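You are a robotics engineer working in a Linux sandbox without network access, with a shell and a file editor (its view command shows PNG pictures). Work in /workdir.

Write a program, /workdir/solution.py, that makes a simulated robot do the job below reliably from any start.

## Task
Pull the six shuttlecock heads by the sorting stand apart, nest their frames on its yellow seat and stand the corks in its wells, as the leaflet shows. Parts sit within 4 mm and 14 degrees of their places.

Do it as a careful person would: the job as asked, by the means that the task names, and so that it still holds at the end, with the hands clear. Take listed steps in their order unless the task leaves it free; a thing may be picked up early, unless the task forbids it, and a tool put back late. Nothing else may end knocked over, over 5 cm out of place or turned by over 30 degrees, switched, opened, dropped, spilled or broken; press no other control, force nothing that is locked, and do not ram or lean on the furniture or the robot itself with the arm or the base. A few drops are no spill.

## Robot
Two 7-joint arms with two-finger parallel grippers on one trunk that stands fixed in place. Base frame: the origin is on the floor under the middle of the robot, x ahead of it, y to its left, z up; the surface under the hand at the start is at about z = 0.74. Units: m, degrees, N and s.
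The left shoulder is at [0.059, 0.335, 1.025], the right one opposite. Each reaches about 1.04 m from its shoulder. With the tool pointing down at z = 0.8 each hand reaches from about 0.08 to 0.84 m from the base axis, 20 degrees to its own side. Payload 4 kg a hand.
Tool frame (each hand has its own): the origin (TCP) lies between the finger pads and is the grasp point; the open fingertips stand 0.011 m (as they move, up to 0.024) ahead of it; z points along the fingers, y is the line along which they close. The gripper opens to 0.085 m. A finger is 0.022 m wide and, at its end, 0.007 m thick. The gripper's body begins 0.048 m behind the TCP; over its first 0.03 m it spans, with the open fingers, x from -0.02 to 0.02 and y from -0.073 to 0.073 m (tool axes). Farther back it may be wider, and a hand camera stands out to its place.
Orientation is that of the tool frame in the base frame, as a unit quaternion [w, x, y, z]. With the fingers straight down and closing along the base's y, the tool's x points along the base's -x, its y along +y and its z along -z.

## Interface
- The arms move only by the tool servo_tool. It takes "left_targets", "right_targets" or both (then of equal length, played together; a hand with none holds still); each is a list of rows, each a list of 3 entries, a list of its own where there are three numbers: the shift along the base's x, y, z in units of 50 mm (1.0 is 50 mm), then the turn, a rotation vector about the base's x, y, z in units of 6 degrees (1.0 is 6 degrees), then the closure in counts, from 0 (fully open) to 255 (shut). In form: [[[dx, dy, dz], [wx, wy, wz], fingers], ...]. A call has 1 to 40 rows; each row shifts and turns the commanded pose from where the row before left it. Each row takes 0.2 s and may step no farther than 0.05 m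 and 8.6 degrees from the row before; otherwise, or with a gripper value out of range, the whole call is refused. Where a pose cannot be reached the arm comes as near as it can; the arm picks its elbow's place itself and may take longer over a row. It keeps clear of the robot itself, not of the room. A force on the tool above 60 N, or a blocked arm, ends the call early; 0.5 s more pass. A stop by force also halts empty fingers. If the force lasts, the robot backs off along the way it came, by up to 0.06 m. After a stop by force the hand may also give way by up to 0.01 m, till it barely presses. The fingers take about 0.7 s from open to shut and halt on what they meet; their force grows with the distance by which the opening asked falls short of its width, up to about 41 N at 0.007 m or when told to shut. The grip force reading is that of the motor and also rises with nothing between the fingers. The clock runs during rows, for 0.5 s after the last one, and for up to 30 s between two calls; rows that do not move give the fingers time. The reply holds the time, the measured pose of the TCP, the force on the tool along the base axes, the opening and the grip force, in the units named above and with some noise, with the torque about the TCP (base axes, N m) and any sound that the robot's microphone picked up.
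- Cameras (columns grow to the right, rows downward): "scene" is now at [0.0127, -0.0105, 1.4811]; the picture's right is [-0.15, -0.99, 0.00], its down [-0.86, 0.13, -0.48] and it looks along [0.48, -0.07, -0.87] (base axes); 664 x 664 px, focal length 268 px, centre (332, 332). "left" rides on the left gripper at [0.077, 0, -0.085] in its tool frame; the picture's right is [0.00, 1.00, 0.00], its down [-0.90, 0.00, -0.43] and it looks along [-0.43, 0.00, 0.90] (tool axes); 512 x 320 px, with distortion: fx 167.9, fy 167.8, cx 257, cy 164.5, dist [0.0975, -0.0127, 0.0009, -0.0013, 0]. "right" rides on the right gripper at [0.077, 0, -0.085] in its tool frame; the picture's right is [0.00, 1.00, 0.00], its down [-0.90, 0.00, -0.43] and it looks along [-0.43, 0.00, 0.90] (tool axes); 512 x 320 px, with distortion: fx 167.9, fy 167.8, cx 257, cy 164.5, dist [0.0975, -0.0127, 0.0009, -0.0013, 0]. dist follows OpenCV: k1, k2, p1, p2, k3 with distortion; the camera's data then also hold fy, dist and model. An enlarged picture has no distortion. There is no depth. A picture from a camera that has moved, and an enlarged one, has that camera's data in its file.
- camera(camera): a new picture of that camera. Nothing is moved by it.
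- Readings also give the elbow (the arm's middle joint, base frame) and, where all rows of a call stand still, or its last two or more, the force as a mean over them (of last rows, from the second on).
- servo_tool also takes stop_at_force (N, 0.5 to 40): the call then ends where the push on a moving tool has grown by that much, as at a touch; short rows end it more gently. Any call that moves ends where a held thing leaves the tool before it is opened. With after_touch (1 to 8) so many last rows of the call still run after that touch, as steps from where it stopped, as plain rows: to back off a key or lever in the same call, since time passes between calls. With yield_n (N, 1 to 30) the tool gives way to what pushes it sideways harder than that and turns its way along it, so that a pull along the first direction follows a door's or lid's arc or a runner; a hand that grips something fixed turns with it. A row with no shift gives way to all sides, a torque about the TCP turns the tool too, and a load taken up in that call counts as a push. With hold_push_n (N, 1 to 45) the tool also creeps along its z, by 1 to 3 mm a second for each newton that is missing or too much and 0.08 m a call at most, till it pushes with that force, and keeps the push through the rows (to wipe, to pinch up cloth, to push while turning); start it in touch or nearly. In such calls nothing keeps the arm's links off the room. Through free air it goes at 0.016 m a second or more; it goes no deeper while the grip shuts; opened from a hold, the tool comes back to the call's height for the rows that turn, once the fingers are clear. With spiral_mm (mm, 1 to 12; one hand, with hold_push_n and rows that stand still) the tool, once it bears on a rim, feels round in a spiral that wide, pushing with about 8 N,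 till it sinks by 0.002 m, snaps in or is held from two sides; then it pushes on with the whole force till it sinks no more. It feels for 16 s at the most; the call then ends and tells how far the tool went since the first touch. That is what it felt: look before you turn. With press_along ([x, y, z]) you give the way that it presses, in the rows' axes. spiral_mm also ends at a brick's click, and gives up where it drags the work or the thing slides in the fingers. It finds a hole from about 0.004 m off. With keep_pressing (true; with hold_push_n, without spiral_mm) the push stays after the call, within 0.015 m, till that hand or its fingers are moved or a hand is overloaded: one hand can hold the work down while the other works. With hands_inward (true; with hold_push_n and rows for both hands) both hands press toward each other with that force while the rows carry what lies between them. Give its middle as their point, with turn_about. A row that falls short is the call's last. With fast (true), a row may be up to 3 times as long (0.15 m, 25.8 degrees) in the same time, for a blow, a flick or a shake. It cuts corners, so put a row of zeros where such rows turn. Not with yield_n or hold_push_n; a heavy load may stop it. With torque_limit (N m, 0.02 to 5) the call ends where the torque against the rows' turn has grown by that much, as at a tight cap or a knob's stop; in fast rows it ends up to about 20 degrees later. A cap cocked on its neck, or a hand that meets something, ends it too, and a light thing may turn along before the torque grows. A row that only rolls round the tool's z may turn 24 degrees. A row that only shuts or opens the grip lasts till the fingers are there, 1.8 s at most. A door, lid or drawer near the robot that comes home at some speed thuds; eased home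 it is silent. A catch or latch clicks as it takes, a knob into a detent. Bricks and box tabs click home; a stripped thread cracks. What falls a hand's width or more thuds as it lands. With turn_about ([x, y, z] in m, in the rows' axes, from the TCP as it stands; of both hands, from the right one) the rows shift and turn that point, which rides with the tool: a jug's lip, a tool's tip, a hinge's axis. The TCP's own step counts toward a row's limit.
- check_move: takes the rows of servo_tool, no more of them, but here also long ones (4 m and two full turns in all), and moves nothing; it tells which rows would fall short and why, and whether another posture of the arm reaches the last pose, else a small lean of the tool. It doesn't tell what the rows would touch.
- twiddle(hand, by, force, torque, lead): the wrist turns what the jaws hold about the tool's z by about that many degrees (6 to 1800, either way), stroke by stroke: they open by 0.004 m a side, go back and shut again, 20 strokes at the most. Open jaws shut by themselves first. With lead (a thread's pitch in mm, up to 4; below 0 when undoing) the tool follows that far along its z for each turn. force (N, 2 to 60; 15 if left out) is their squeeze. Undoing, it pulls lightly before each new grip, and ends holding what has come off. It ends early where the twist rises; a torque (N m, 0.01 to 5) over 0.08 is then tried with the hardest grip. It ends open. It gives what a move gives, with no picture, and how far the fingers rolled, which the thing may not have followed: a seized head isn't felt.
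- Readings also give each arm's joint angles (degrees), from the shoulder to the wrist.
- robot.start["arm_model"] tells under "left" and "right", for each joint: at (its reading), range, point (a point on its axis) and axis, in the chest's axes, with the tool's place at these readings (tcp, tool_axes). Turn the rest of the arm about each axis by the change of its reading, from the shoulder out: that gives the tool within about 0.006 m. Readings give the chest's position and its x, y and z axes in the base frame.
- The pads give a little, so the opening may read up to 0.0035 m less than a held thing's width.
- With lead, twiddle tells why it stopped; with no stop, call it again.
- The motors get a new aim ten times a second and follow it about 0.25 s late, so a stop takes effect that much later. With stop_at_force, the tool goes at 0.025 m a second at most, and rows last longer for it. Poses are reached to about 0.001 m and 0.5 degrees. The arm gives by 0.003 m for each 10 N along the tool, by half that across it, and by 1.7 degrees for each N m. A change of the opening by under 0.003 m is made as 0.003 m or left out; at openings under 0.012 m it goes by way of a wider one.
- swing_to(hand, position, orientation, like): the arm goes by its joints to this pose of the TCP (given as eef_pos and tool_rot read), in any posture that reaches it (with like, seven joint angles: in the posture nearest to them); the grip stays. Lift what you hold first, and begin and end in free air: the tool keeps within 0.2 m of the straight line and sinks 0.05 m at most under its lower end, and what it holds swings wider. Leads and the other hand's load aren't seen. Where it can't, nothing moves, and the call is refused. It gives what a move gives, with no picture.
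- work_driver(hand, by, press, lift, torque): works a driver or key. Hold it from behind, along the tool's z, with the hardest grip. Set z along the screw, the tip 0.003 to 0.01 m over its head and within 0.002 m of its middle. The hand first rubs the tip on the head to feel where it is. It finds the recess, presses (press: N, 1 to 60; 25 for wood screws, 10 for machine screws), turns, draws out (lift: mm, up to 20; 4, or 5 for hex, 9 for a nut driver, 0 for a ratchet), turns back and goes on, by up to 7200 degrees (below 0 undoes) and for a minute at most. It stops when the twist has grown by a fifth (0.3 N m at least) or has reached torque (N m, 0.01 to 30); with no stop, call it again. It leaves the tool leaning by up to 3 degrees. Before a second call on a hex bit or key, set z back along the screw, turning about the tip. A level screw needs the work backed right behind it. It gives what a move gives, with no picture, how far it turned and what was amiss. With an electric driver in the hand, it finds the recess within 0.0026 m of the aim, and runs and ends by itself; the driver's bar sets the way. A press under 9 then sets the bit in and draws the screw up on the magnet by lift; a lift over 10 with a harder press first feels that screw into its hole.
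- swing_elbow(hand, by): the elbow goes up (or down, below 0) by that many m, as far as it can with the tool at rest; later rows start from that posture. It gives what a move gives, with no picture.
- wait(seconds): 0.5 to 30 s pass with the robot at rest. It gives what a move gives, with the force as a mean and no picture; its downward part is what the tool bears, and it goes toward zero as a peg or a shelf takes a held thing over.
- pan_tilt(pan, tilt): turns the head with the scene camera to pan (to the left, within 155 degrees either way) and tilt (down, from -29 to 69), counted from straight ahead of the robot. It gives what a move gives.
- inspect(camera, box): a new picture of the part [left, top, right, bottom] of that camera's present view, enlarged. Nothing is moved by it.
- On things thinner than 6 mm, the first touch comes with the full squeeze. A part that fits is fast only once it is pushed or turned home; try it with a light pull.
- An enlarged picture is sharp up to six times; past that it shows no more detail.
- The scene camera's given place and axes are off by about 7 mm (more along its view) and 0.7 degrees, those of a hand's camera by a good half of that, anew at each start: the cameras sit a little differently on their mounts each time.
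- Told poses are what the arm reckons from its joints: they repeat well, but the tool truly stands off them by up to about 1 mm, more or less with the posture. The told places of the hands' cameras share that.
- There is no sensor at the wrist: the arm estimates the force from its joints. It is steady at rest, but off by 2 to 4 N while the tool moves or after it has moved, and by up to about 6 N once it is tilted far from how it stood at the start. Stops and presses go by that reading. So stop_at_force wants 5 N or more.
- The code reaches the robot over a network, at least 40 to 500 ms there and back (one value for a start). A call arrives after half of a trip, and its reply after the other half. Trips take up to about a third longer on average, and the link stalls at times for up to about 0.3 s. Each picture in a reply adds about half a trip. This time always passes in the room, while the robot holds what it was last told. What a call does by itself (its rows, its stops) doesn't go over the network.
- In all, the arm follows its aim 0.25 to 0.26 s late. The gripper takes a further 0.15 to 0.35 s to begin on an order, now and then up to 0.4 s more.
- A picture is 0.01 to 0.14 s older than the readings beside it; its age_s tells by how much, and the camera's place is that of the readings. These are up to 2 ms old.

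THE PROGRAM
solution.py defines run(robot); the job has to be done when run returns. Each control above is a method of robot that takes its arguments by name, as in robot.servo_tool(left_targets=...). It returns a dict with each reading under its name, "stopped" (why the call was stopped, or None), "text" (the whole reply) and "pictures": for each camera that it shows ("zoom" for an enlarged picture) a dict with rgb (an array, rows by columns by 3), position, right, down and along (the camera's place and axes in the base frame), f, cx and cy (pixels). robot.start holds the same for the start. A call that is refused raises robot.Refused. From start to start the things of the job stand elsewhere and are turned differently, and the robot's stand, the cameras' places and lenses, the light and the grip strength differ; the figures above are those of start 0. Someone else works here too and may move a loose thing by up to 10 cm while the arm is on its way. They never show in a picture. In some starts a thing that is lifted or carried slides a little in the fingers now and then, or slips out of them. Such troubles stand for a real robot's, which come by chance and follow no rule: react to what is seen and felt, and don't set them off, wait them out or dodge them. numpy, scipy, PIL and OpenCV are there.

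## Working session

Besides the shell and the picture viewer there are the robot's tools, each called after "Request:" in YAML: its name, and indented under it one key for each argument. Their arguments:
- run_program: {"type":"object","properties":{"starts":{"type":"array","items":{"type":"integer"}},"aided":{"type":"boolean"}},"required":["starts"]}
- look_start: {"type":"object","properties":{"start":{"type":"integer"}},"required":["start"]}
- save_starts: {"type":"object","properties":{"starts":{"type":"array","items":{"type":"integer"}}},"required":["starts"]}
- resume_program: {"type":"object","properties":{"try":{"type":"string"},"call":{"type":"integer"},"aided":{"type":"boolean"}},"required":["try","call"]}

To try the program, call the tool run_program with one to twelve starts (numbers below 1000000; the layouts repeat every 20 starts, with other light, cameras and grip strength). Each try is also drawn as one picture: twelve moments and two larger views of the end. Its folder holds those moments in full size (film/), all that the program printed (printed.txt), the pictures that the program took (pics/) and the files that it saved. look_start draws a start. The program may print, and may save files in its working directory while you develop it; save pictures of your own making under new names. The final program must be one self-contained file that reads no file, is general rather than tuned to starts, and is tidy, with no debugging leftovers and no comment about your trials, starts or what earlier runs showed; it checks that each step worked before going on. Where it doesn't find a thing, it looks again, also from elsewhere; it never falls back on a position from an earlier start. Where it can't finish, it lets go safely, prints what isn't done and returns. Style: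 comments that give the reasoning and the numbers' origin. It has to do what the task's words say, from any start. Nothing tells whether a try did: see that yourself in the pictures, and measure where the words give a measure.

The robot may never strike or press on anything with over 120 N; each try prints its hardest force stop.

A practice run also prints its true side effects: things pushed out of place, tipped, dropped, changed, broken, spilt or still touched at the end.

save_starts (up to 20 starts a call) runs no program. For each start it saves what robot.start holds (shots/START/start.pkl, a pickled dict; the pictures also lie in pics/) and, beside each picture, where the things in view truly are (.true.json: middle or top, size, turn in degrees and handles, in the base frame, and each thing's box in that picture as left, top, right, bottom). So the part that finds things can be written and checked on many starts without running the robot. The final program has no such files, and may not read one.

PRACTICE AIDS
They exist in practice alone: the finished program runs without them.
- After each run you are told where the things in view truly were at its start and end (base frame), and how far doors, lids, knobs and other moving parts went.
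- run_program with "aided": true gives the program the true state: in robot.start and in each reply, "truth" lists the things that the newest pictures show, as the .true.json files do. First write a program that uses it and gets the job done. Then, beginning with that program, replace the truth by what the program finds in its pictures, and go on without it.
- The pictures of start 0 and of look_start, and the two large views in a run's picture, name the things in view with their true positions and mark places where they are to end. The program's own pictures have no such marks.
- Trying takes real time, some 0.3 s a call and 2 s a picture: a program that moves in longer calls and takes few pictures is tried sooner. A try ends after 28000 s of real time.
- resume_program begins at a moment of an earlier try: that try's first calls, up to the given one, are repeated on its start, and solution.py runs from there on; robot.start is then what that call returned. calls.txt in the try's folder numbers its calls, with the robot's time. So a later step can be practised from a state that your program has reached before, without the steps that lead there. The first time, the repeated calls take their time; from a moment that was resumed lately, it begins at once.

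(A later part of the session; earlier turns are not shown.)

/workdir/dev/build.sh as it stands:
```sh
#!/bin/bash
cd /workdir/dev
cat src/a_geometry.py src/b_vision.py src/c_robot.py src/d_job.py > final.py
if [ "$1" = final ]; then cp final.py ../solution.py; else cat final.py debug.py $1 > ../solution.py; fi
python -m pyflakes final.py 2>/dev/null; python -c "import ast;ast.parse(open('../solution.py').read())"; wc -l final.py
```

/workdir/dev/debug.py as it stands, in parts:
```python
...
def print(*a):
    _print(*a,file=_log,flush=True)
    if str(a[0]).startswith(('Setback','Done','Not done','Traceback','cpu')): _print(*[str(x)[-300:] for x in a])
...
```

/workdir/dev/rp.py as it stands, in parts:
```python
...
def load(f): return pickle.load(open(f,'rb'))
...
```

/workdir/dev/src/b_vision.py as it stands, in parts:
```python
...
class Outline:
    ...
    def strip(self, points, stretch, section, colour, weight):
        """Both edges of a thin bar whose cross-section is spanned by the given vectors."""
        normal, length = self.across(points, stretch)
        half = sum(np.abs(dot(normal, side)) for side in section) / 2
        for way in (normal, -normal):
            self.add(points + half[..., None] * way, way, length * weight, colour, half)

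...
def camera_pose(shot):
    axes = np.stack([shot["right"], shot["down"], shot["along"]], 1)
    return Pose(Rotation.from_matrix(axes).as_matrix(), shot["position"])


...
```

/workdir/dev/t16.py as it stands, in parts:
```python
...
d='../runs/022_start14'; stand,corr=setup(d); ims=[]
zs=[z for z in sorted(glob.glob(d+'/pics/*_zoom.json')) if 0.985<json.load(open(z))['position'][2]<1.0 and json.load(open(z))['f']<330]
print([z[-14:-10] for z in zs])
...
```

View /tmp/m.png

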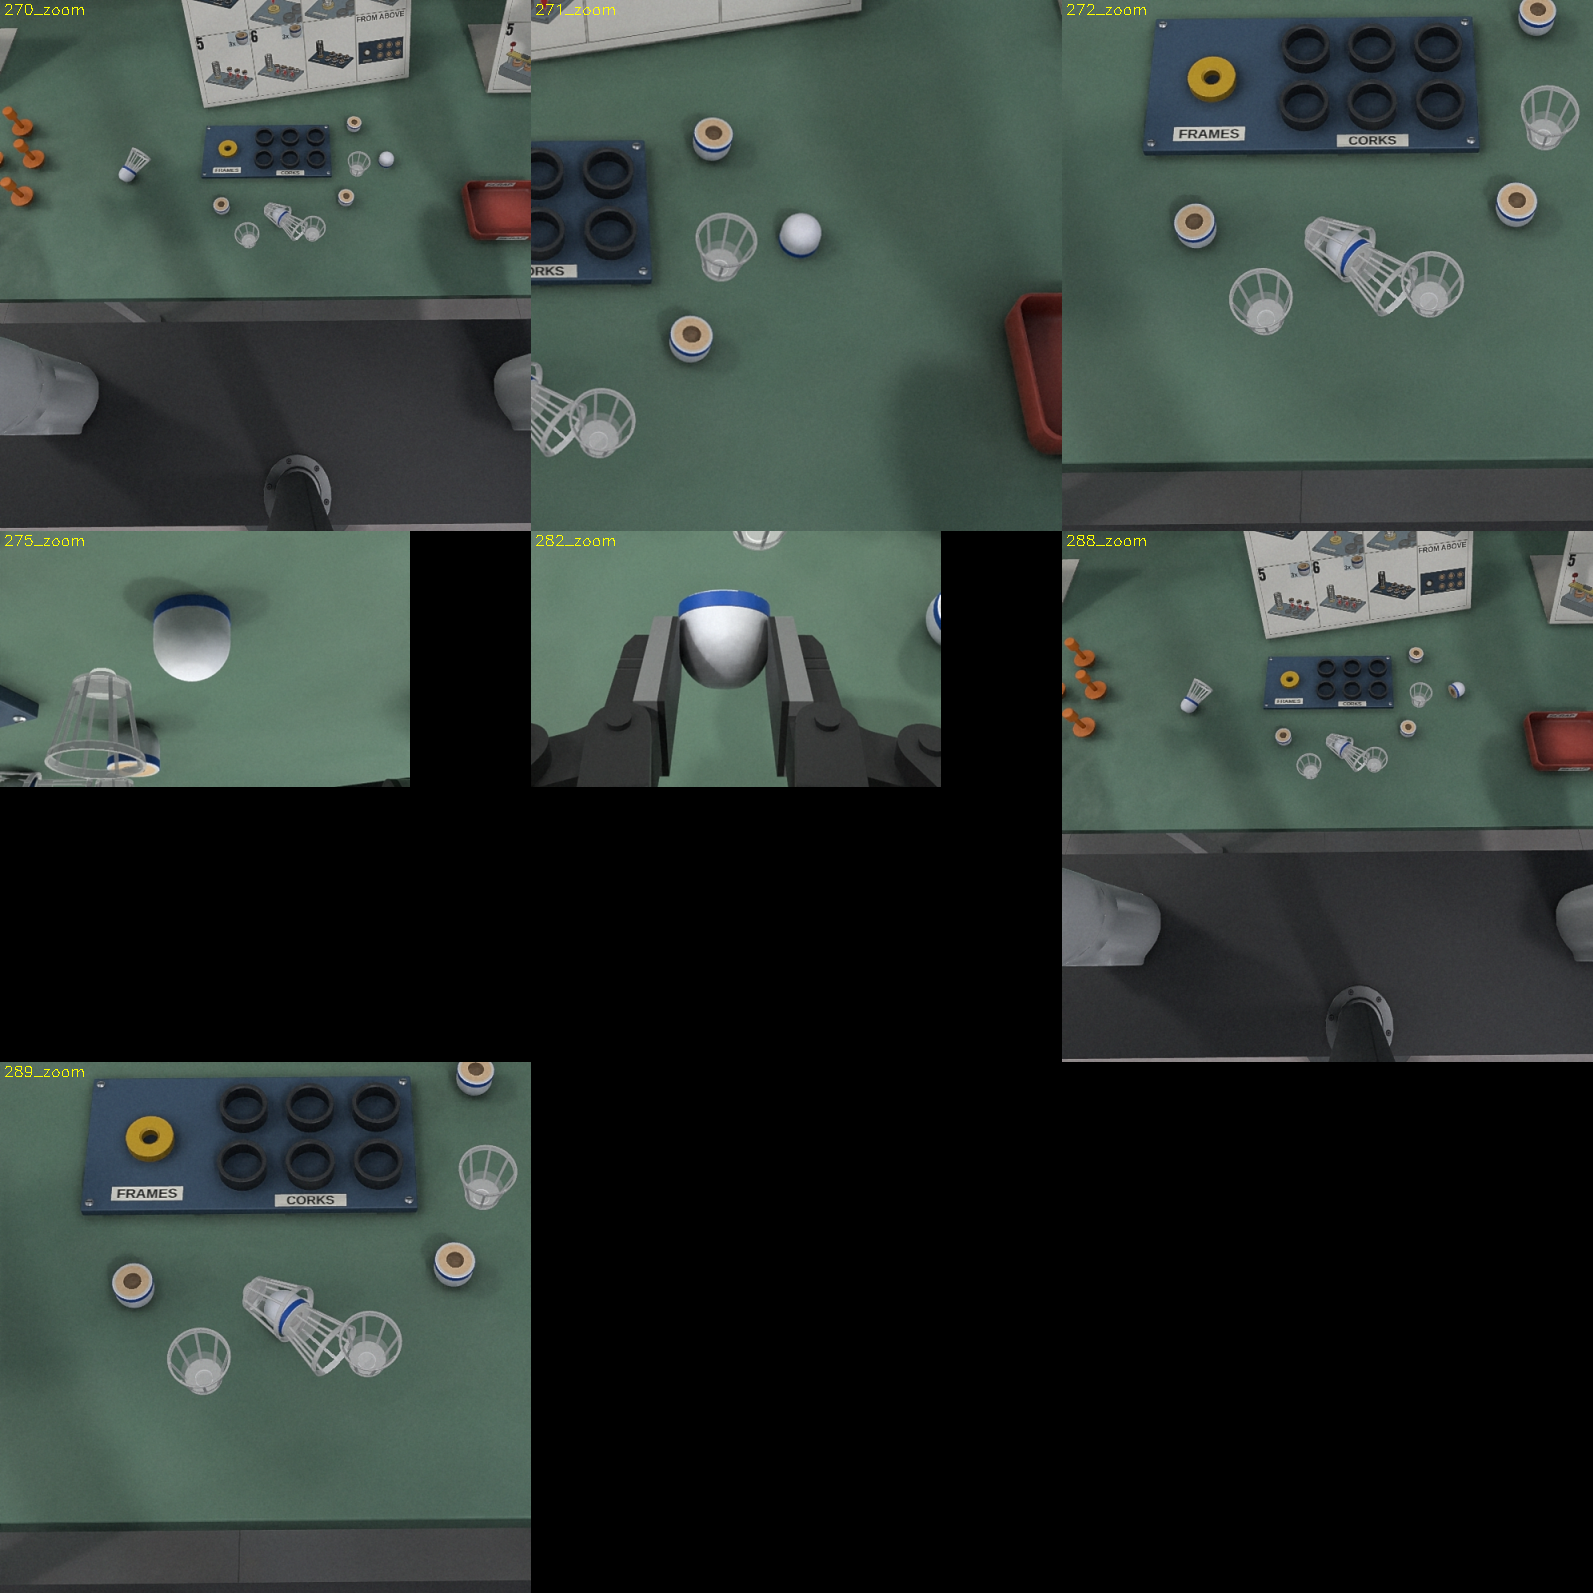

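```bash
cd /workdir/dev && ./build.sh final && cmp final.py ../solution.py && tail -12 ../solution.py && ls ../runs | sed 's/.*start//' | sort -n | uniq | tr '\n' ' '; ls ../shots | tr '\n' ' '
```

```text
1695 final.py
                break
        self.attempt(self.free_hands)


def run(robot):
    sorter = Sorter(robot)
    sorter.work()
    frames, corks = COUNT - len(sorter.nested), sorter.wells.count(None)
    if frames or corks:
        print(f"Not done: frames left to nest: {frames}; corks left to stand in wells: {corks}.")
    else:
        print("Done: six frames are nested on the seat, and a cork stands in each well.")
0 1 2 3 4 5 6 7 8 9 10 11 12 13 14 15 16 17 18 19 20 22 41 43 62 66 83 88 104 110 135 151 172 193 216 238 259 265 1025 2000 3001 4002 5003 5026 6005 7006 8012 8308 9014 13313 77007 123408 400009 654310 999011 0 1 10 10310 11 11311 12 12312 13 1301 13313 14 14314 15 15315 16 16316 17 17317 18 18318 19 2 2302 3 300 3303 4 4304 5 5305 6 6306 7 7307 77007 8 8308 9 9309 
```

Request:
run_program:
  starts: [31014,42015,53016,64017,75018,86019,97009,108010,119011,120012,131013,142004]

```text
start 31014: the program ran to its end; ended at 1036 s after 538 calls; force stops 0; side effects: none; picture: runs/025_start31014/film.png
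truly, at the start (base frame, m): used cork middle [0.57, 0.093, 0.753], turned -45.0 degrees; used frame middle [0.589, 0.075, 0.757], turned -45.0 degrees; used cork middle [0.453, 0.099, 0.753], turned 74.0 degrees; used frame middle [0.46, 0.124, 0.757], turned 74.0 degrees; used cork middle [0.467, 0.006, 0.753], turned -43.0 degrees; used frame middle [0.486, -0.012, 0.757], turned -43.0 degrees; used cork middle [0.512, -0.107, 0.753], turned -109.0 degrees; used frame middle [0.504, -0.132, 0.757], turned -109.0 degrees; used cork middle [0.494, -0.246, 0.753], turned 85.0 degrees; used frame middle [0.496, -0.22, 0.757], turned 85.0 degrees; used cork middle [0.6, -0.295, 0.753], turned -56.0 degrees; used frame middle [0.615, -0.316, 0.757], turned -56.0 degrees; setting cone middle [0.525, 0.325, 0.775], turned 90.0 degrees; setting cone middle [0.6, 0.325, 0.775], turned 90.0 degrees; red speed band middle [0.435, 0.384, 0.759], turned 90.0 degrees; setting cone middle [0.525, 0.4, 0.775], turned 90.0 degrees
truly, at the end (base frame, m): used cork middle [0.644, -0.142, 0.759], turned -170.0 degrees; used frame middle [0.62, -0.028, 0.811], turned -102.0 degrees; used cork middle [0.597, -0.095, 0.759], turned -103.0 degrees; used frame middle [0.62, -0.028, 0.781], turned -101.0 degrees; used cork middle [0.644, -0.094, 0.759], turned 124.0 degrees; used frame middle [0.62, -0.028, 0.801], turned 100.0 degrees; used cork middle [0.596, -0.143, 0.759], turned 90.0 degrees; used frame middle [0.62, -0.028, 0.771], turned 101.0 degrees; used cork middle [0.644, -0.191, 0.759], turned 90.0 degrees; used frame middle [0.62, -0.028, 0.79], turned 101.0 degrees; used cork middle [0.596, -0.191, 0.759], turned 70.0 degrees; used frame middle [0.62, -0.028,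 0.821], turned 100.0 degrees; red thumb nut middle [0.54, -0.65, 0.864], turned -90.0 degrees; green speed band middle [0.435, 0.48, 0.759], turned 90.0 degrees; blue speed band middle [0.435, 0.432, 0.759], turned 90.0 degrees; red speed band middle [0.435, 0.384, 0.759], turned 90.0 degrees
Done: six frames are nested on the seat, and a cork stands in each well.

start 42015: the program ran to its end; ended at 870 s after 491 calls; force stops 0; side effects: none; picture: runs/025_start42015/film.png
truly, at the start (base frame, m): used cork middle [0.581, 0.272, 0.753], turned -80.0 degrees; used frame middle [0.586, 0.247, 0.757], turned -80.0 degrees; used cork middle [0.397, 0.25, 0.753], turned 57.0 degrees; used frame middle [0.411, 0.272, 0.757], turned 57.0 degrees; used cork middle [0.451, 0.214, 0.753], turned -89.0 degrees; used frame middle [0.452, 0.188, 0.757], turned -89.0 degrees; used cork middle [0.473, 0.103, 0.753], turned -143.0 degrees; used frame middle [0.453, 0.087, 0.757], turned -143.0 degrees; used cork middle [0.516, -0.115, 0.753], turned 89.0 degrees; used frame middle [0.517, -0.089, 0.757], turned 89.0 degrees; used cork middle [0.59, -0.105, 0.753], turned -65.0 degrees; used frame middle [0.601, -0.129, 0.757], turned -65.0 degrees; setting cone middle [0.525, 0.525, 0.775], turned 90.0 degrees; setting cone middle [0.6, 0.525, 0.775], turned 90.0 degrees; red speed band middle [0.435, 0.584, 0.759], turned 90.0 degrees; setting cone middle [0.525, 0.6, 0.775], turned 90.0 degrees
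truly, at the end (base frame, m): used cork middle [0.596, 0.009, 0.759], turned -71.0 degrees; used frame middle [0.62, 0.172, 0.811], turned -101.0 degrees; used cork middle [0.644, 0.105, 0.759], turned 175.0 degrees; used frame middle [0.62, 0.171, 0.822], turned -100.0 degrees; used cork middle [0.644, 0.057, 0.759], turned -91.0 degrees; used frame middle [0.62, 0.172, 0.791], turned -100.0 degrees; used cork middle [0.644, 0.008, 0.759], turned -108.0 degrees; used frame middle [0.62, 0.172, 0.78], turned -96.0 degrees; used cork middle [0.596, 0.104, 0.759], turned 165.0 degrees; used frame middle [0.62, 0.172, 0.771], turned 61.0 degrees; used cork middle [0.596, 0.057, 0.759], turned 90.0 degrees; used frame middle [0.62, 0.172, 0.801], turned -160.0 degrees; red thumb nut middle [0.54, -0.45, 0.864], turned -90.0 degrees; wheel guard middle [0.54, -0.55, 0.86], turned -90.0 degrees; drive wheel middle [0.54, -0.509, 0.814], turned -90.0 degrees; drive wheel middle [0.54, -0.591, 0.814], turned -90.0 degrees
Done: six frames are nested on the seat, and a cork stands in each well.

start 53016: the program ran to its end; ended at 871 s after 495 calls; force stops 0; side effects: none; picture: runs/025_start53016/film.png
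truly, at the start (base frame, m): used cork middle [0.624, 0.207, 0.753], turned -30.0 degrees; used frame middle [0.647, 0.194, 0.757], turned -30.0 degrees; used cork middle [0.456, 0.209, 0.753], turned 46.0 degrees; used frame middle [0.474, 0.227, 0.757], turned 46.0 degrees; used cork middle [0.39, 0.089, 0.753], turned -71.0 degrees; used frame middle [0.399, 0.064, 0.757], turned -71.0 degrees; used cork middle [0.455, -0.025, 0.753], turned -100.0 degrees; used frame middle [0.45, -0.05, 0.757], turned -100.0 degrees; used cork middle [0.417, -0.168, 0.753], turned 28.0 degrees; used frame middle [0.44, -0.156, 0.757], turned 28.0 degrees; used cork middle [0.624, -0.198, 0.753], turned -23.0 degrees; used frame middle [0.648, -0.209, 0.757], turned -23.0 degrees; setting cone middle [0.475, 0.425, 0.775], turned 90.0 degrees; setting cone middle [0.55, 0.425, 0.775], turned 90.0 degrees; setting cone middle [0.475, 0.5, 0.775], turned 90.0 degrees; setting cone middle [0.62, 0.465, 0.775], turned 90.0 degrees
truly, at the end (base frame, m): used cork middle [0.594, -0.042, 0.759], turned -169.0 degrees; used frame middle [0.57, 0.072, 0.822], turned -100.0 degrees; used cork middle [0.546, 0.005, 0.759], turned -95.0 degrees; used frame middle [0.57, 0.073, 0.771], turned -101.0 degrees; used cork middle [0.594, 0.006, 0.759], turned 92.0 degrees; used frame middle [0.57, 0.073, 0.801], turned 103.0 degrees; used cork middle [0.594, -0.091, 0.759], turned -180.0 degrees; used frame middle [0.57, 0.073, 0.791], turned 101.0 degrees; used cork middle [0.546, -0.042, 0.759], turned -89.0 degrees; used frame middle [0.57, 0.072, 0.811], turned -100.0 degrees; used cork middle [0.546, -0.091, 0.759], turned 90.0 degrees; used frame middle [0.57, 0.073, 0.781],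 turned 101.0 degrees; red thumb nut middle [0.49, -0.55, 0.864], turned -90.0 degrees; wheel guard middle [0.49, -0.65, 0.86], turned -90.0 degrees; drive wheel middle [0.49, -0.609, 0.814], turned -90.0 degrees; setting cone middle [0.475, 0.5, 0.775], turned 90.0 degrees
Done: six frames are nested on the seat, and a cork stands in each well.

start 64017: the program ran to its end; ended at 1013 s after 494 calls; force stops 0; side effects: none; picture: runs/025_start64017/film.png
truly, at the start (base frame, m): used cork middle [0.489, 0.163, 0.753], turned -40.0 degrees; used frame middle [0.509, 0.147, 0.757], turned -40.0 degrees; used cork middle [0.367, 0.058, 0.753], turned 99.0 degrees; used frame middle [0.363, 0.084, 0.757], turned 99.0 degrees; used cork middle [0.445, -0.012, 0.753], turned -95.0 degrees; used frame middle [0.443, -0.038, 0.757], turned -95.0 degrees; used cork middle [0.475, -0.106, 0.753], turned -100.0 degrees; used frame middle [0.47, -0.131, 0.757], turned -100.0 degrees; used cork middle [0.442, -0.323, 0.753], turned 54.0 degrees; used frame middle [0.458, -0.302, 0.757], turned 54.0 degrees; used cork middle [0.586, -0.259, 0.753], turned -47.0 degrees; used frame middle [0.603, -0.278, 0.757], turned -47.0 degrees; setting cone middle [0.475, 0.325, 0.775], turned 90.0 degrees; setting cone middle [0.55, 0.325, 0.775], turned 90.0 degrees; red speed band middle [0.385, 0.384, 0.759], turned 90.0 degrees; setting cone middle [0.475, 0.4, 0.775], turned 90.0 degrees
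truly, at the end (base frame, m): used cork middle [0.594, -0.142, 0.759], turned 110.0 degrees; used frame middle [0.57, -0.028, 0.812], turned 100.0 degrees; used cork middle [0.594, -0.19, 0.759], turned 120.0 degrees; used frame middle [0.569, -0.028, 0.791], turned 99.0 degrees; used cork middle [0.547, -0.143, 0.759], turned 169.0 degrees; used frame middle [0.57, -0.028, 0.822], turned 99.0 degrees; used cork middle [0.546, -0.19, 0.759], turned 110.0 degrees; used frame middle [0.57, -0.028, 0.771], turned 102.0 degrees; used cork middle [0.594, -0.095, 0.759], turned 95.0 degrees; used frame middle [0.569, -0.028, 0.781], turned 103.0 degrees; used cork middle [0.546, -0.095, 0.759], turned 155.0 degrees; used frame middle [0.57, -0.028, 0.801], turned 99.0 degrees; red thumb nut middle [0.49, -0.65, 0.864], turned -90.0 degrees; green speed band middle [0.385, 0.48, 0.759], turned 90.0 degrees; blue speed band middle [0.385, 0.432, 0.759], turned 90.0 degrees; setting cone middle [0.475, 0.4, 0.775], turned 90.0 degrees
Done: six frames are nested on the seat, and a cork stands in each well.

start 75018: the program ran to its end; ended at 864 s after 500 calls; force stops 0; side effects: none; picture: runs/025_start75018/film.png
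truly, at the start (base frame, m): used cork middle [0.557, 0.254, 0.753], turned -52.0 degrees; used frame middle [0.573, 0.234, 0.757], turned -52.0 degrees; used cork middle [0.344, 0.179, 0.753], turned 91.0 degrees; used frame middle [0.343, 0.205, 0.757], turned 91.0 degrees; used cork middle [0.415, 0.097, 0.753], turned -53.0 degrees; used frame middle [0.431, 0.077, 0.757], turned -53.0 degrees; used cork middle [0.446, -0.007, 0.753], turned -118.0 degrees; used frame middle [0.434, -0.03, 0.757], turned -118.0 degrees; used cork middle [0.35, -0.238, 0.753], turned 47.0 degrees; used frame middle [0.368, -0.219, 0.757], turned 47.0 degrees; used cork middle [0.576, -0.15, 0.753], turned -70.0 degrees; used frame middle [0.585, -0.174, 0.757], turned -70.0 degrees; setting cone middle [0.5, 0.425, 0.775], turned 90.0 degrees; setting cone middle [0.425, 0.425, 0.775], turned 90.0 degrees; setting cone middle [0.57, 0.465, 0.775], turned 90.0 degrees; setting cone middle [0.5, 0.5, 0.775], turned 90.0 degrees
truly, at the end (base frame, m): used cork middle [0.544, 0.005, 0.76], turned -120.0 degrees; used frame middle [0.52, 0.072, 0.811], turned -98.0 degrees; used cork middle [0.496, -0.043, 0.759], turned 109.0 degrees; used frame middle [0.519, 0.072, 0.791], turned 104.0 degrees; used cork middle [0.543, -0.091, 0.759], turned 168.0 degrees; used frame middle [0.519, 0.072, 0.802], turned 105.0 degrees; used cork middle [0.496, 0.005, 0.759], turned -95.0 degrees; used frame middle [0.52, 0.072, 0.822], turned -74.0 degrees; used cork middle [0.496, -0.091, 0.759], turned -89.0 degrees; used frame middle [0.519, 0.072, 0.781], turned -105.0 degrees; used cork middle [0.543, -0.043, 0.76], turned -130.0 degrees; used frame middle [0.52, 0.072, 0.771],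 turned 105.0 degrees; red thumb nut middle [0.44, -0.55, 0.864], turned -90.0 degrees; wheel guard middle [0.44, -0.65, 0.86], turned -90.0 degrees; drive wheel middle [0.44, -0.609, 0.814], turned -90.0 degrees; setting cone middle [0.425, 0.5, 0.775], turned 90.0 degrees
Done: six frames are nested on the seat, and a cork stands in each well.

start 86019: the program ran to its end; ended at 948 s after 490 calls; force stops 0; side effects: none; picture: runs/025_start86019/film.png
truly, at the start (base frame, m): used cork middle [0.426, 0.117, 0.753], turned -50.0 degrees; used frame middle [0.442, 0.097, 0.757], turned -50.0 degrees; used cork middle [0.276, 0.1, 0.753], turned 79.0 degrees; used frame middle [0.281, 0.126, 0.757], turned 79.0 degrees; used cork middle [0.297, -0.017, 0.753], turned -84.0 degrees; used frame middle [0.299, -0.043, 0.757], turned -84.0 degrees; used cork middle [0.366, -0.132, 0.753], turned -77.0 degrees; used frame middle [0.372, -0.157, 0.757], turned -77.0 degrees; used cork middle [0.27, -0.13, 0.753], turned 24.0 degrees; used frame middle [0.294, -0.119, 0.757], turned 24.0 degrees; used cork middle [0.543, -0.212, 0.753], turned -67.0 degrees; used frame middle [0.553, -0.236, 0.757], turned -67.0 degrees; setting cone middle [0.45, 0.375, 0.775], turned 90.0 degrees; leaflet middle [0.744, -0.103, 0.873], turned -88.0 degrees; setting cone middle [0.52, 0.415, 0.775], turned 90.0 degrees; setting cone middle [0.375, 0.375, 0.775], turned 90.0 degrees
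truly, at the end (base frame, m): used cork middle [0.446, -0.045, 0.759], turned 154.0 degrees; used frame middle [0.469, 0.022, 0.79], turned 104.0 degrees; used cork middle [0.446, -0.093, 0.759], turned -90.0 degrees; used frame middle [0.47, 0.022, 0.81], turned -102.0 degrees; used cork middle [0.494, -0.044, 0.76], turned 115.0 degrees; used frame middle [0.47, 0.023, 0.82], turned 100.0 degrees; used cork middle [0.446, -0.141, 0.759], turned -80.0 degrees; used frame middle [0.469, 0.022, 0.771], turned -59.0 degrees; used cork middle [0.494, -0.14, 0.759], turned -160.0 degrees; used frame middle [0.469, 0.022, 0.781], turned -98.0 degrees; used cork middle [0.494, -0.094, 0.759], turned 169.0 degrees; used frame middle [0.469, 0.022, 0.8], turned 160.0 degrees; red thumb nut middle [0.39, -0.6, 0.864], turned -90.0 degrees; setting cone middle [0.45, 0.45, 0.775], turned 90.0 degrees; setting cone middle [0.375, 0.45, 0.775], turned 90.0 degrees; drive wheel middle [0.39, -0.659, 0.814], turned -90.0 degrees
Done: six frames are nested on the seat, and a cork stands in each well.

start 97009: the program ran to its end; ended at 877 s after 493 calls; force stops 0; side effects: none; picture: runs/025_start97009/film.png
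truly, at the start (base frame, m): used cork middle [0.484, 0.32, 0.753], turned -60.0 degrees; used frame middle [0.497, 0.298, 0.757], turned -60.0 degrees; used cork middle [0.381, 0.163, 0.753], turned 78.0 degrees; used frame middle [0.387, 0.189, 0.757], turned 78.0 degrees; used cork middle [0.279, 0.143, 0.753], turned -73.0 degrees; used frame middle [0.287, 0.119, 0.757], turned -73.0 degrees; used cork middle [0.254, 0.057, 0.753], turned -81.0 degrees; used frame middle [0.257, 0.032, 0.757], turned -81.0 degrees; used cork middle [0.36, -0.109, 0.753], turned 66.0 degrees; used frame middle [0.37, -0.085, 0.757], turned 66.0 degrees; used cork middle [0.471, -0.108, 0.753], turned -33.0 degrees; used frame middle [0.493, -0.123, 0.757], turned -33.0 degrees; setting cone middle [0.45, 0.475, 0.775], turned 90.0 degrees; setting cone middle [0.375, 0.475, 0.775], turned 90.0 degrees; setting cone middle [0.52, 0.515, 0.775], turned 90.0 degrees; setting cone middle [0.45, 0.55, 0.775], turned 90.0 degrees
truly, at the end (base frame, m): used cork middle [0.494, -0.041, 0.759], turned -167.0 degrees; used frame middle [0.47, 0.122, 0.811], turned -100.0 degrees; used cork middle [0.493, 0.007, 0.759], turned 170.0 degrees; used frame middle [0.47, 0.122, 0.771], turned 119.0 degrees; used cork middle [0.446, -0.041, 0.76], turned 90.0 degrees; used frame middle [0.47, 0.122, 0.821], turned 101.0 degrees; used cork middle [0.446, 0.054, 0.759], turned 165.0 degrees; used frame middle [0.47, 0.122, 0.791], turned 99.0 degrees; used cork middle [0.494, 0.055, 0.759], turned 88.0 degrees; used frame middle [0.47, 0.122, 0.801], turned -103.0 degrees; used cork middle [0.446, 0.007, 0.759], turned 90.0 degrees; used frame middle [0.47, 0.122, 0.781], turned 120.0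 degrees; red thumb nut middle [0.39, -0.5, 0.864], turned -90.0 degrees; wheel guard middle [0.39, -0.6, 0.86], turned -90.0 degrees; drive wheel middle [0.39, -0.559, 0.814], turned -90.0 degrees; setting cone middle [0.45, 0.475, 0.775], turned 90.0 degrees
Done: six frames are nested on the seat, and a cork stands in each well.

start 108010: the program ran to its end; ended at 932 s after 512 calls; force stops 0; side effects: none; picture: runs/025_start108010/film.png
truly, at the start (base frame, m): used cork middle [0.63, 0.236, 0.753], turned -53.0 degrees; used frame middle [0.646, 0.215, 0.757], turned -53.0 degrees; used cork middle [0.538, 0.25, 0.753], turned 44.0 degrees; used frame middle [0.556, 0.269, 0.757], turned 44.0 degrees; used cork middle [0.523, 0.027, 0.753], turned -55.0 degrees; used frame middle [0.538, 0.006, 0.757], turned -55.0 degrees; used cork middle [0.402, 0.037, 0.753], turned -70.0 degrees; used frame middle [0.411, 0.012, 0.757], turned -70.0 degrees; used cork middle [0.41, -0.091, 0.753], turned 52.0 degrees; used frame middle [0.426, -0.071, 0.757], turned 52.0 degrees; used cork middle [0.49, -0.154, 0.753], turned -48.0 degrees; used frame middle [0.508, -0.173, 0.757], turned -48.0 degrees; setting cone middle [0.525, 0.425, 0.775], turned 90.0 degrees; setting cone middle [0.6, 0.425, 0.775], turned 90.0 degrees; setting cone middle [0.525, 0.5, 0.775], turned 90.0 degrees; red speed band middle [0.435, 0.484, 0.759], turned 90.0 degrees
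truly, at the end (base frame, m): used cork middle [0.645, -0.042, 0.759], turned -169.0 degrees; used frame middle [0.62, 0.072, 0.821], turned -138.0 degrees; used cork middle [0.644, 0.005, 0.759], turned -164.0 degrees; used frame middle [0.62, 0.072, 0.771], turned -103.0 degrees; used cork middle [0.596, -0.09, 0.759], turned 69.0 degrees; used frame middle [0.62, 0.073, 0.8], turned 99.0 degrees; used cork middle [0.644, -0.091, 0.759], turned 112.0 degrees; used frame middle [0.62, 0.073, 0.81], turned 107.0 degrees; used cork middle [0.596, 0.005, 0.759], turned -108.0 degrees; used frame middle [0.62, 0.072, 0.791], turned -105.0 degrees; used cork middle [0.596, -0.043, 0.759], turned 90.0 degrees; used frame middle [0.62, 0.072, 0.781], turned 69.0 degrees; red thumb nut middle [0.54, -0.55, 0.864], turned -90.0 degrees; wheel guard middle [0.54, -0.65, 0.86], turned -90.0 degrees; red speed band middle [0.435, 0.484, 0.759], turned 90.0 degrees; drive wheel middle [0.54, -0.609, 0.814], turned -90.0 degrees
Done: six frames are nested on the seat, and a cork stands in each well.

start 119011: the program ran to its end; ended at 878 s after 490 calls; force stops 0; side effects: none; picture: runs/025_start119011/film.png
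truly, at the start (base frame, m): used cork middle [0.55, 0.345, 0.753], turned -47.0 degrees; used frame middle [0.568, 0.326, 0.757], turned -47.0 degrees; used cork middle [0.411, 0.247, 0.753], turned 48.0 degrees; used frame middle [0.429, 0.266, 0.757], turned 48.0 degrees; used cork middle [0.357, 0.18, 0.753], turned -85.0 degrees; used frame middle [0.36, 0.154, 0.757], turned -85.0 degrees; used cork middle [0.483, 0.147, 0.753], turned -130.0 degrees; used frame middle [0.466, 0.127, 0.757], turned -130.0 degrees; used cork middle [0.464, -0.102, 0.753], turned 98.0 degrees; used frame middle [0.461, -0.076, 0.757], turned 98.0 degrees; used cork middle [0.561, -0.128, 0.753], turned -19.0 degrees; used frame middle [0.586, -0.136, 0.757], turned -19.0 degrees; setting cone middle [0.475, 0.525, 0.775], turned 90.0 degrees; setting cone middle [0.55, 0.525, 0.775], turned 90.0 degrees; setting cone middle [0.62, 0.565, 0.775], turned 90.0 degrees; setting cone middle [0.475, 0.6, 0.775], turned 90.0 degrees
truly, at the end (base frame, m): used cork middle [0.593, 0.009, 0.759], turned -169.0 degrees; used frame middle [0.57, 0.172, 0.791], turned -102.0 degrees; used cork middle [0.546, 0.057, 0.759], turned -169.0 degrees; used frame middle [0.57, 0.172, 0.771], turned -103.0 degrees; used cork middle [0.593, 0.105, 0.759], turned 95.0 degrees; used frame middle [0.57, 0.172, 0.801], turned 100.0 degrees; used cork middle [0.546, 0.105, 0.759], turned -94.0 degrees; used frame middle [0.571, 0.172, 0.821], turned -100.0 degrees; used cork middle [0.594, 0.058, 0.759], turned -171.0 degrees; used frame middle [0.57, 0.172, 0.811], turned -101.0 degrees; used cork middle [0.545, 0.009, 0.759], turned 80.0 degrees; used frame middle [0.57, 0.172, 0.781], turned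 82.0 degrees; red thumb nut middle [0.49, -0.45, 0.864], turned -90.0 degrees; wheel guard middle [0.49, -0.55, 0.86], turned -90.0 degrees; drive wheel middle [0.49, -0.509, 0.814], turned -90.0 degrees; drive wheel middle [0.49, -0.591, 0.814], turned -90.0 degrees
Done: six frames are nested on the seat, and a cork stands in each well.

start 120012: the program ran to its end; ended at 921 s after 495 calls; force stops 0; side effects: none; picture: runs/025_start120012/film.png
truly, at the start (base frame, m): used cork middle [0.556, 0.125, 0.753], turned -71.0 degrees; used frame middle [0.564, 0.101, 0.757], turned -71.0 degrees; used cork middle [0.298, 0.057, 0.753], turned 34.0 degrees; used frame middle [0.319, 0.071, 0.757], turned 34.0 degrees; used cork middle [0.333, -0.045, 0.753], turned -57.0 degrees; used frame middle [0.347, -0.067, 0.757], turned -57.0 degrees; used cork middle [0.336, -0.153, 0.753], turned -114.0 degrees; used frame middle [0.325, -0.177, 0.757], turned -114.0 degrees; used cork middle [0.405, -0.224, 0.753], turned 57.0 degrees; used frame middle [0.419, -0.202, 0.757], turned 57.0 degrees; used cork middle [0.438, -0.296, 0.753], turned -22.0 degrees; used frame middle [0.462, -0.306, 0.757], turned -22.0 degrees; leaflet middle [0.704, -0.174, 0.873], turned -98.0 degrees; scrap tray middle [0.39, -0.51, 0.755], turned -90.0 degrees; setting cone middle [0.425, 0.325, 0.775], turned 90.0 degrees; setting cone middle [0.5, 0.325, 0.775], turned 90.0 degrees
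truly, at the end (base frame, m): used cork middle [0.496, -0.192, 0.76], turned -80.0 degrees; used frame middle [0.52, -0.028, 0.79], turned -100.0 degrees; used cork middle [0.543, -0.191, 0.76], turned 130.0 degrees; used frame middle [0.52, -0.028, 0.821], turned 88.0 degrees; used cork middle [0.543, -0.095, 0.759], turned 93.0 degrees; used frame middle [0.52, -0.028, 0.8], turned 102.0 degrees; used cork middle [0.496, -0.143, 0.759], turned -101.0 degrees; used frame middle [0.52, -0.028, 0.771], turned -100.0 degrees; used cork middle [0.545, -0.143, 0.759], turned -170.0 degrees; used frame middle [0.519, -0.028, 0.781], turned -78.0 degrees; used cork middle [0.496, -0.095, 0.759], turned 152.0 degrees; used frame middle [0.52, -0.028, 0.81], turned 99.0 degrees; red thumb nut middle [0.44, -0.65, 0.864], turned -90.0 degrees; setting cone middle [0.425, 0.4, 0.775], turned 90.0 degrees; scrap tray middle [0.39, -0.51, 0.755], turned -90.0 degrees; setting cone middle [0.5, 0.4, 0.775], turned 90.0 degrees
Done: six frames are nested on the seat, and a cork stands in each well.

start 131013: the program ran to its end; ended at 1029 s after 499 calls; force stops 0; side effects: none; picture: runs/025_start131013/film.png
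truly, at the start (base frame, m): used cork middle [0.576, 0.31, 0.753], turned -65.0 degrees; used frame middle [0.587, 0.287, 0.757], turned -65.0 degrees; used cork middle [0.425, 0.236, 0.753], turned 48.0 degrees; used frame middle [0.443, 0.255, 0.757], turned 48.0 degrees; used cork middle [0.516, 0.175, 0.753], turned -68.0 degrees; used frame middle [0.526, 0.15, 0.757], turned -68.0 degrees; used cork middle [0.506, 0.048, 0.753], turned -124.0 degrees; used frame middle [0.492, 0.027, 0.757], turned -124.0 degrees; used cork middle [0.467, -0.084, 0.753], turned 22.0 degrees; used frame middle [0.491, -0.074, 0.757], turned 22.0 degrees; used cork middle [0.64, -0.072, 0.753], turned -14.0 degrees; used frame middle [0.665, -0.078, 0.757], turned -14.0 degrees; setting cone middle [0.525, 0.525, 0.775], turned 90.0 degrees; setting cone middle [0.6, 0.525, 0.775], turned 90.0 degrees; red speed band middle [0.435, 0.584, 0.759], turned 90.0 degrees; setting cone middle [0.525, 0.6, 0.775], turned 90.0 degrees
truly, at the end (base frame, m): used cork middle [0.596, 0.009, 0.759], turned -71.0 degrees; used frame middle [0.619, 0.172, 0.781], turned -94.0 degrees; used cork middle [0.596, 0.105, 0.76], turned -94.0 degrees; used frame middle [0.619, 0.172, 0.771], turned -96.0 degrees; used cork middle [0.596, 0.057, 0.759], turned -90.0 degrees; used frame middle [0.619, 0.172, 0.801], turned -101.0 degrees; used cork middle [0.643, 0.105, 0.759], turned 175.0 degrees; used frame middle [0.619, 0.172, 0.791], turned -101.0 degrees; used cork middle [0.644, 0.01, 0.759], turned -170.0 degrees; used frame middle [0.62, 0.172, 0.811], turned -101.0 degrees; used cork middle [0.644, 0.056, 0.759], turned -59.0 degrees; used frame middle [0.619, 0.172, 0.821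], turned 101.0 degrees; red thumb nut middle [0.54, -0.45, 0.864], turned -90.0 degrees; wheel guard middle [0.54, -0.55, 0.86], turned -90.0 degrees; drive wheel middle [0.54, -0.509, 0.814], turned -90.0 degrees; drive wheel middle [0.54, -0.591, 0.814], turned -90.0 degrees
Done: six frames are nested on the seat, and a cork stands in each well.

start 142004: the program ran to its end; ended at 1027 s after 513 calls; force stops 0; side effects: none; picture: runs/025_start142004/film.png
truly, at the start (base frame, m): used cork middle [0.494, 0.265, 0.753], turned -49.0 degrees; used frame middle [0.512, 0.246, 0.757], turned -49.0 degrees; used cork middle [0.419, 0.279, 0.753], turned 103.0 degrees; used frame middle [0.413, 0.305, 0.757], turned 103.0 degrees; used cork middle [0.306, 0.182, 0.753], turned -85.0 degrees; used frame middle [0.308, 0.156, 0.757], turned -85.0 degrees; used cork middle [0.449, 0.066, 0.753], turned -97.0 degrees; used frame middle [0.446, 0.04, 0.757], turned -97.0 degrees; used cork middle [0.41, -0.072, 0.753], turned 63.0 degrees; used frame middle [0.422, -0.048, 0.757], turned 63.0 degrees; used cork middle [0.604, -0.027, 0.753], turned -49.0 degrees; used frame middle [0.621, -0.047, 0.757], turned -49.0 degrees; setting cone middle [0.425, 0.525, 0.775], turned 90.0 degrees; setting cone middle [0.5, 0.525, 0.775], turned 90.0 degrees; setting cone middle [0.425, 0.6, 0.775], turned 90.0 degrees; setting cone middle [0.5, 0.6, 0.775], turned 90.0 degrees
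truly, at the end (base frame, m): used cork middle [0.496, 0.105, 0.76], turned -94.0 degrees; used frame middle [0.52, 0.172, 0.822], turned -101.0 degrees; used cork middle [0.543, 0.01, 0.759], turned -169.0 degrees; used frame middle [0.52, 0.172, 0.791], turned -101.0 degrees; used cork middle [0.496, 0.057, 0.759], turned -170.0 degrees; used frame middle [0.52, 0.172, 0.781], turned 102.0 degrees; used cork middle [0.496, 0.009, 0.759], turned 71.0 degrees; used frame middle [0.52, 0.172, 0.801], turned 88.0 degrees; used cork middle [0.544, 0.057, 0.759], turned -171.0 degrees; used frame middle [0.52, 0.172, 0.811], turned -101.0 degrees; used cork middle [0.543, 0.105, 0.759], turned -165.0 degrees; used frame middle [0.52, 0.172, 0.771], turned 101.0 degrees; red thumb nut middle [0.44, -0.45, 0.864], turned -90.0 degrees; wheel guard middle [0.44, -0.55, 0.86], turned -90.0 degrees; drive wheel middle [0.44, -0.509, 0.814], turned -90.0 degrees; drive wheel middle [0.44, -0.591, 0.814], turned -90.0 degrees
Done: six frames are nested on the seat, and a cork stands in each well.
```

```bash
cd /workdir/runs && python - <<'EOF'
import glob,json,cv2,numpy as np,os
ims=[]
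for d in sorted(glob.glob('025_start*')):
    zs=sorted(glob.glob(d+'/pics/*_zoom.json'),key=lambda f:int(os.path.basename(f).split('_')[0]))
    sc=[z for z in zs if abs(json.load(open(z))['position'][2]-1.48)<0.05]
    maps=[z for z in sc if json.load(open(z))['f']<1000]
    z=[z for z in sc if json.load(open(z))['f']>1000][-1]
    im=cv2.imread(z[:-5]+'.png'); h,w=im.shape[:2]; im=cv2.resize(im[int(h*.18):int(h*.68),int(w*.05):int(w*.95)],(520,290))
    cv2.putText(im,d[9:],(5,20),0,0.6,(0,255,255),2); ims.append(im)
    print(d,'maps',len(maps),'printed:',open(d+'/printed.txt').read().strip())
cv2.imwrite('/tmp/m.png',np.vstack([np.hstack(ims[i:i+3]) for i in range(0,12,3)]))
EOF
ls 025_start31014
```

```text
025_start108010 maps 27 printed: Done: six frames are nested on the seat, and a cork stands in each well.
025_start119011 maps 26 printed: Done: six frames are nested on the seat, and a cork stands in each well.
025_start120012 maps 26 printed: Done: six frames are nested on the seat, and a cork stands in each well.
025_start131013 maps 26 printed: Done: six frames are nested on the seat, and a cork stands in each well.
025_start142004 maps 26 printed: Done: six frames are nested on the seat, and a cork stands in each well.
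025_start31014 maps 26 printed: Done: six frames are nested on the seat, and a cork stands in each well.
025_start42015 maps 26 printed: Done: six frames are nested on the seat, and a cork stands in each well.
025_start53016 maps 26 printed: Done: six frames are nested on the seat, and a cork stands in each well.
025_start64017 maps 26 printed: Done: six frames are nested on the seat, and a cork stands in each well.
025_start75018 maps 26 printed: Done: six frames are nested on the seat, and a cork stands in each well.
025_start86019 maps 26 printed: Done: six frames are nested on the seat, and a cork stands in each well.
025_start97009 maps 26 printed: Done: six frames are nested on the seat, and a cork stands in each well.
calls.txt
film
film.png
pics
printed.txt
solution.py
```

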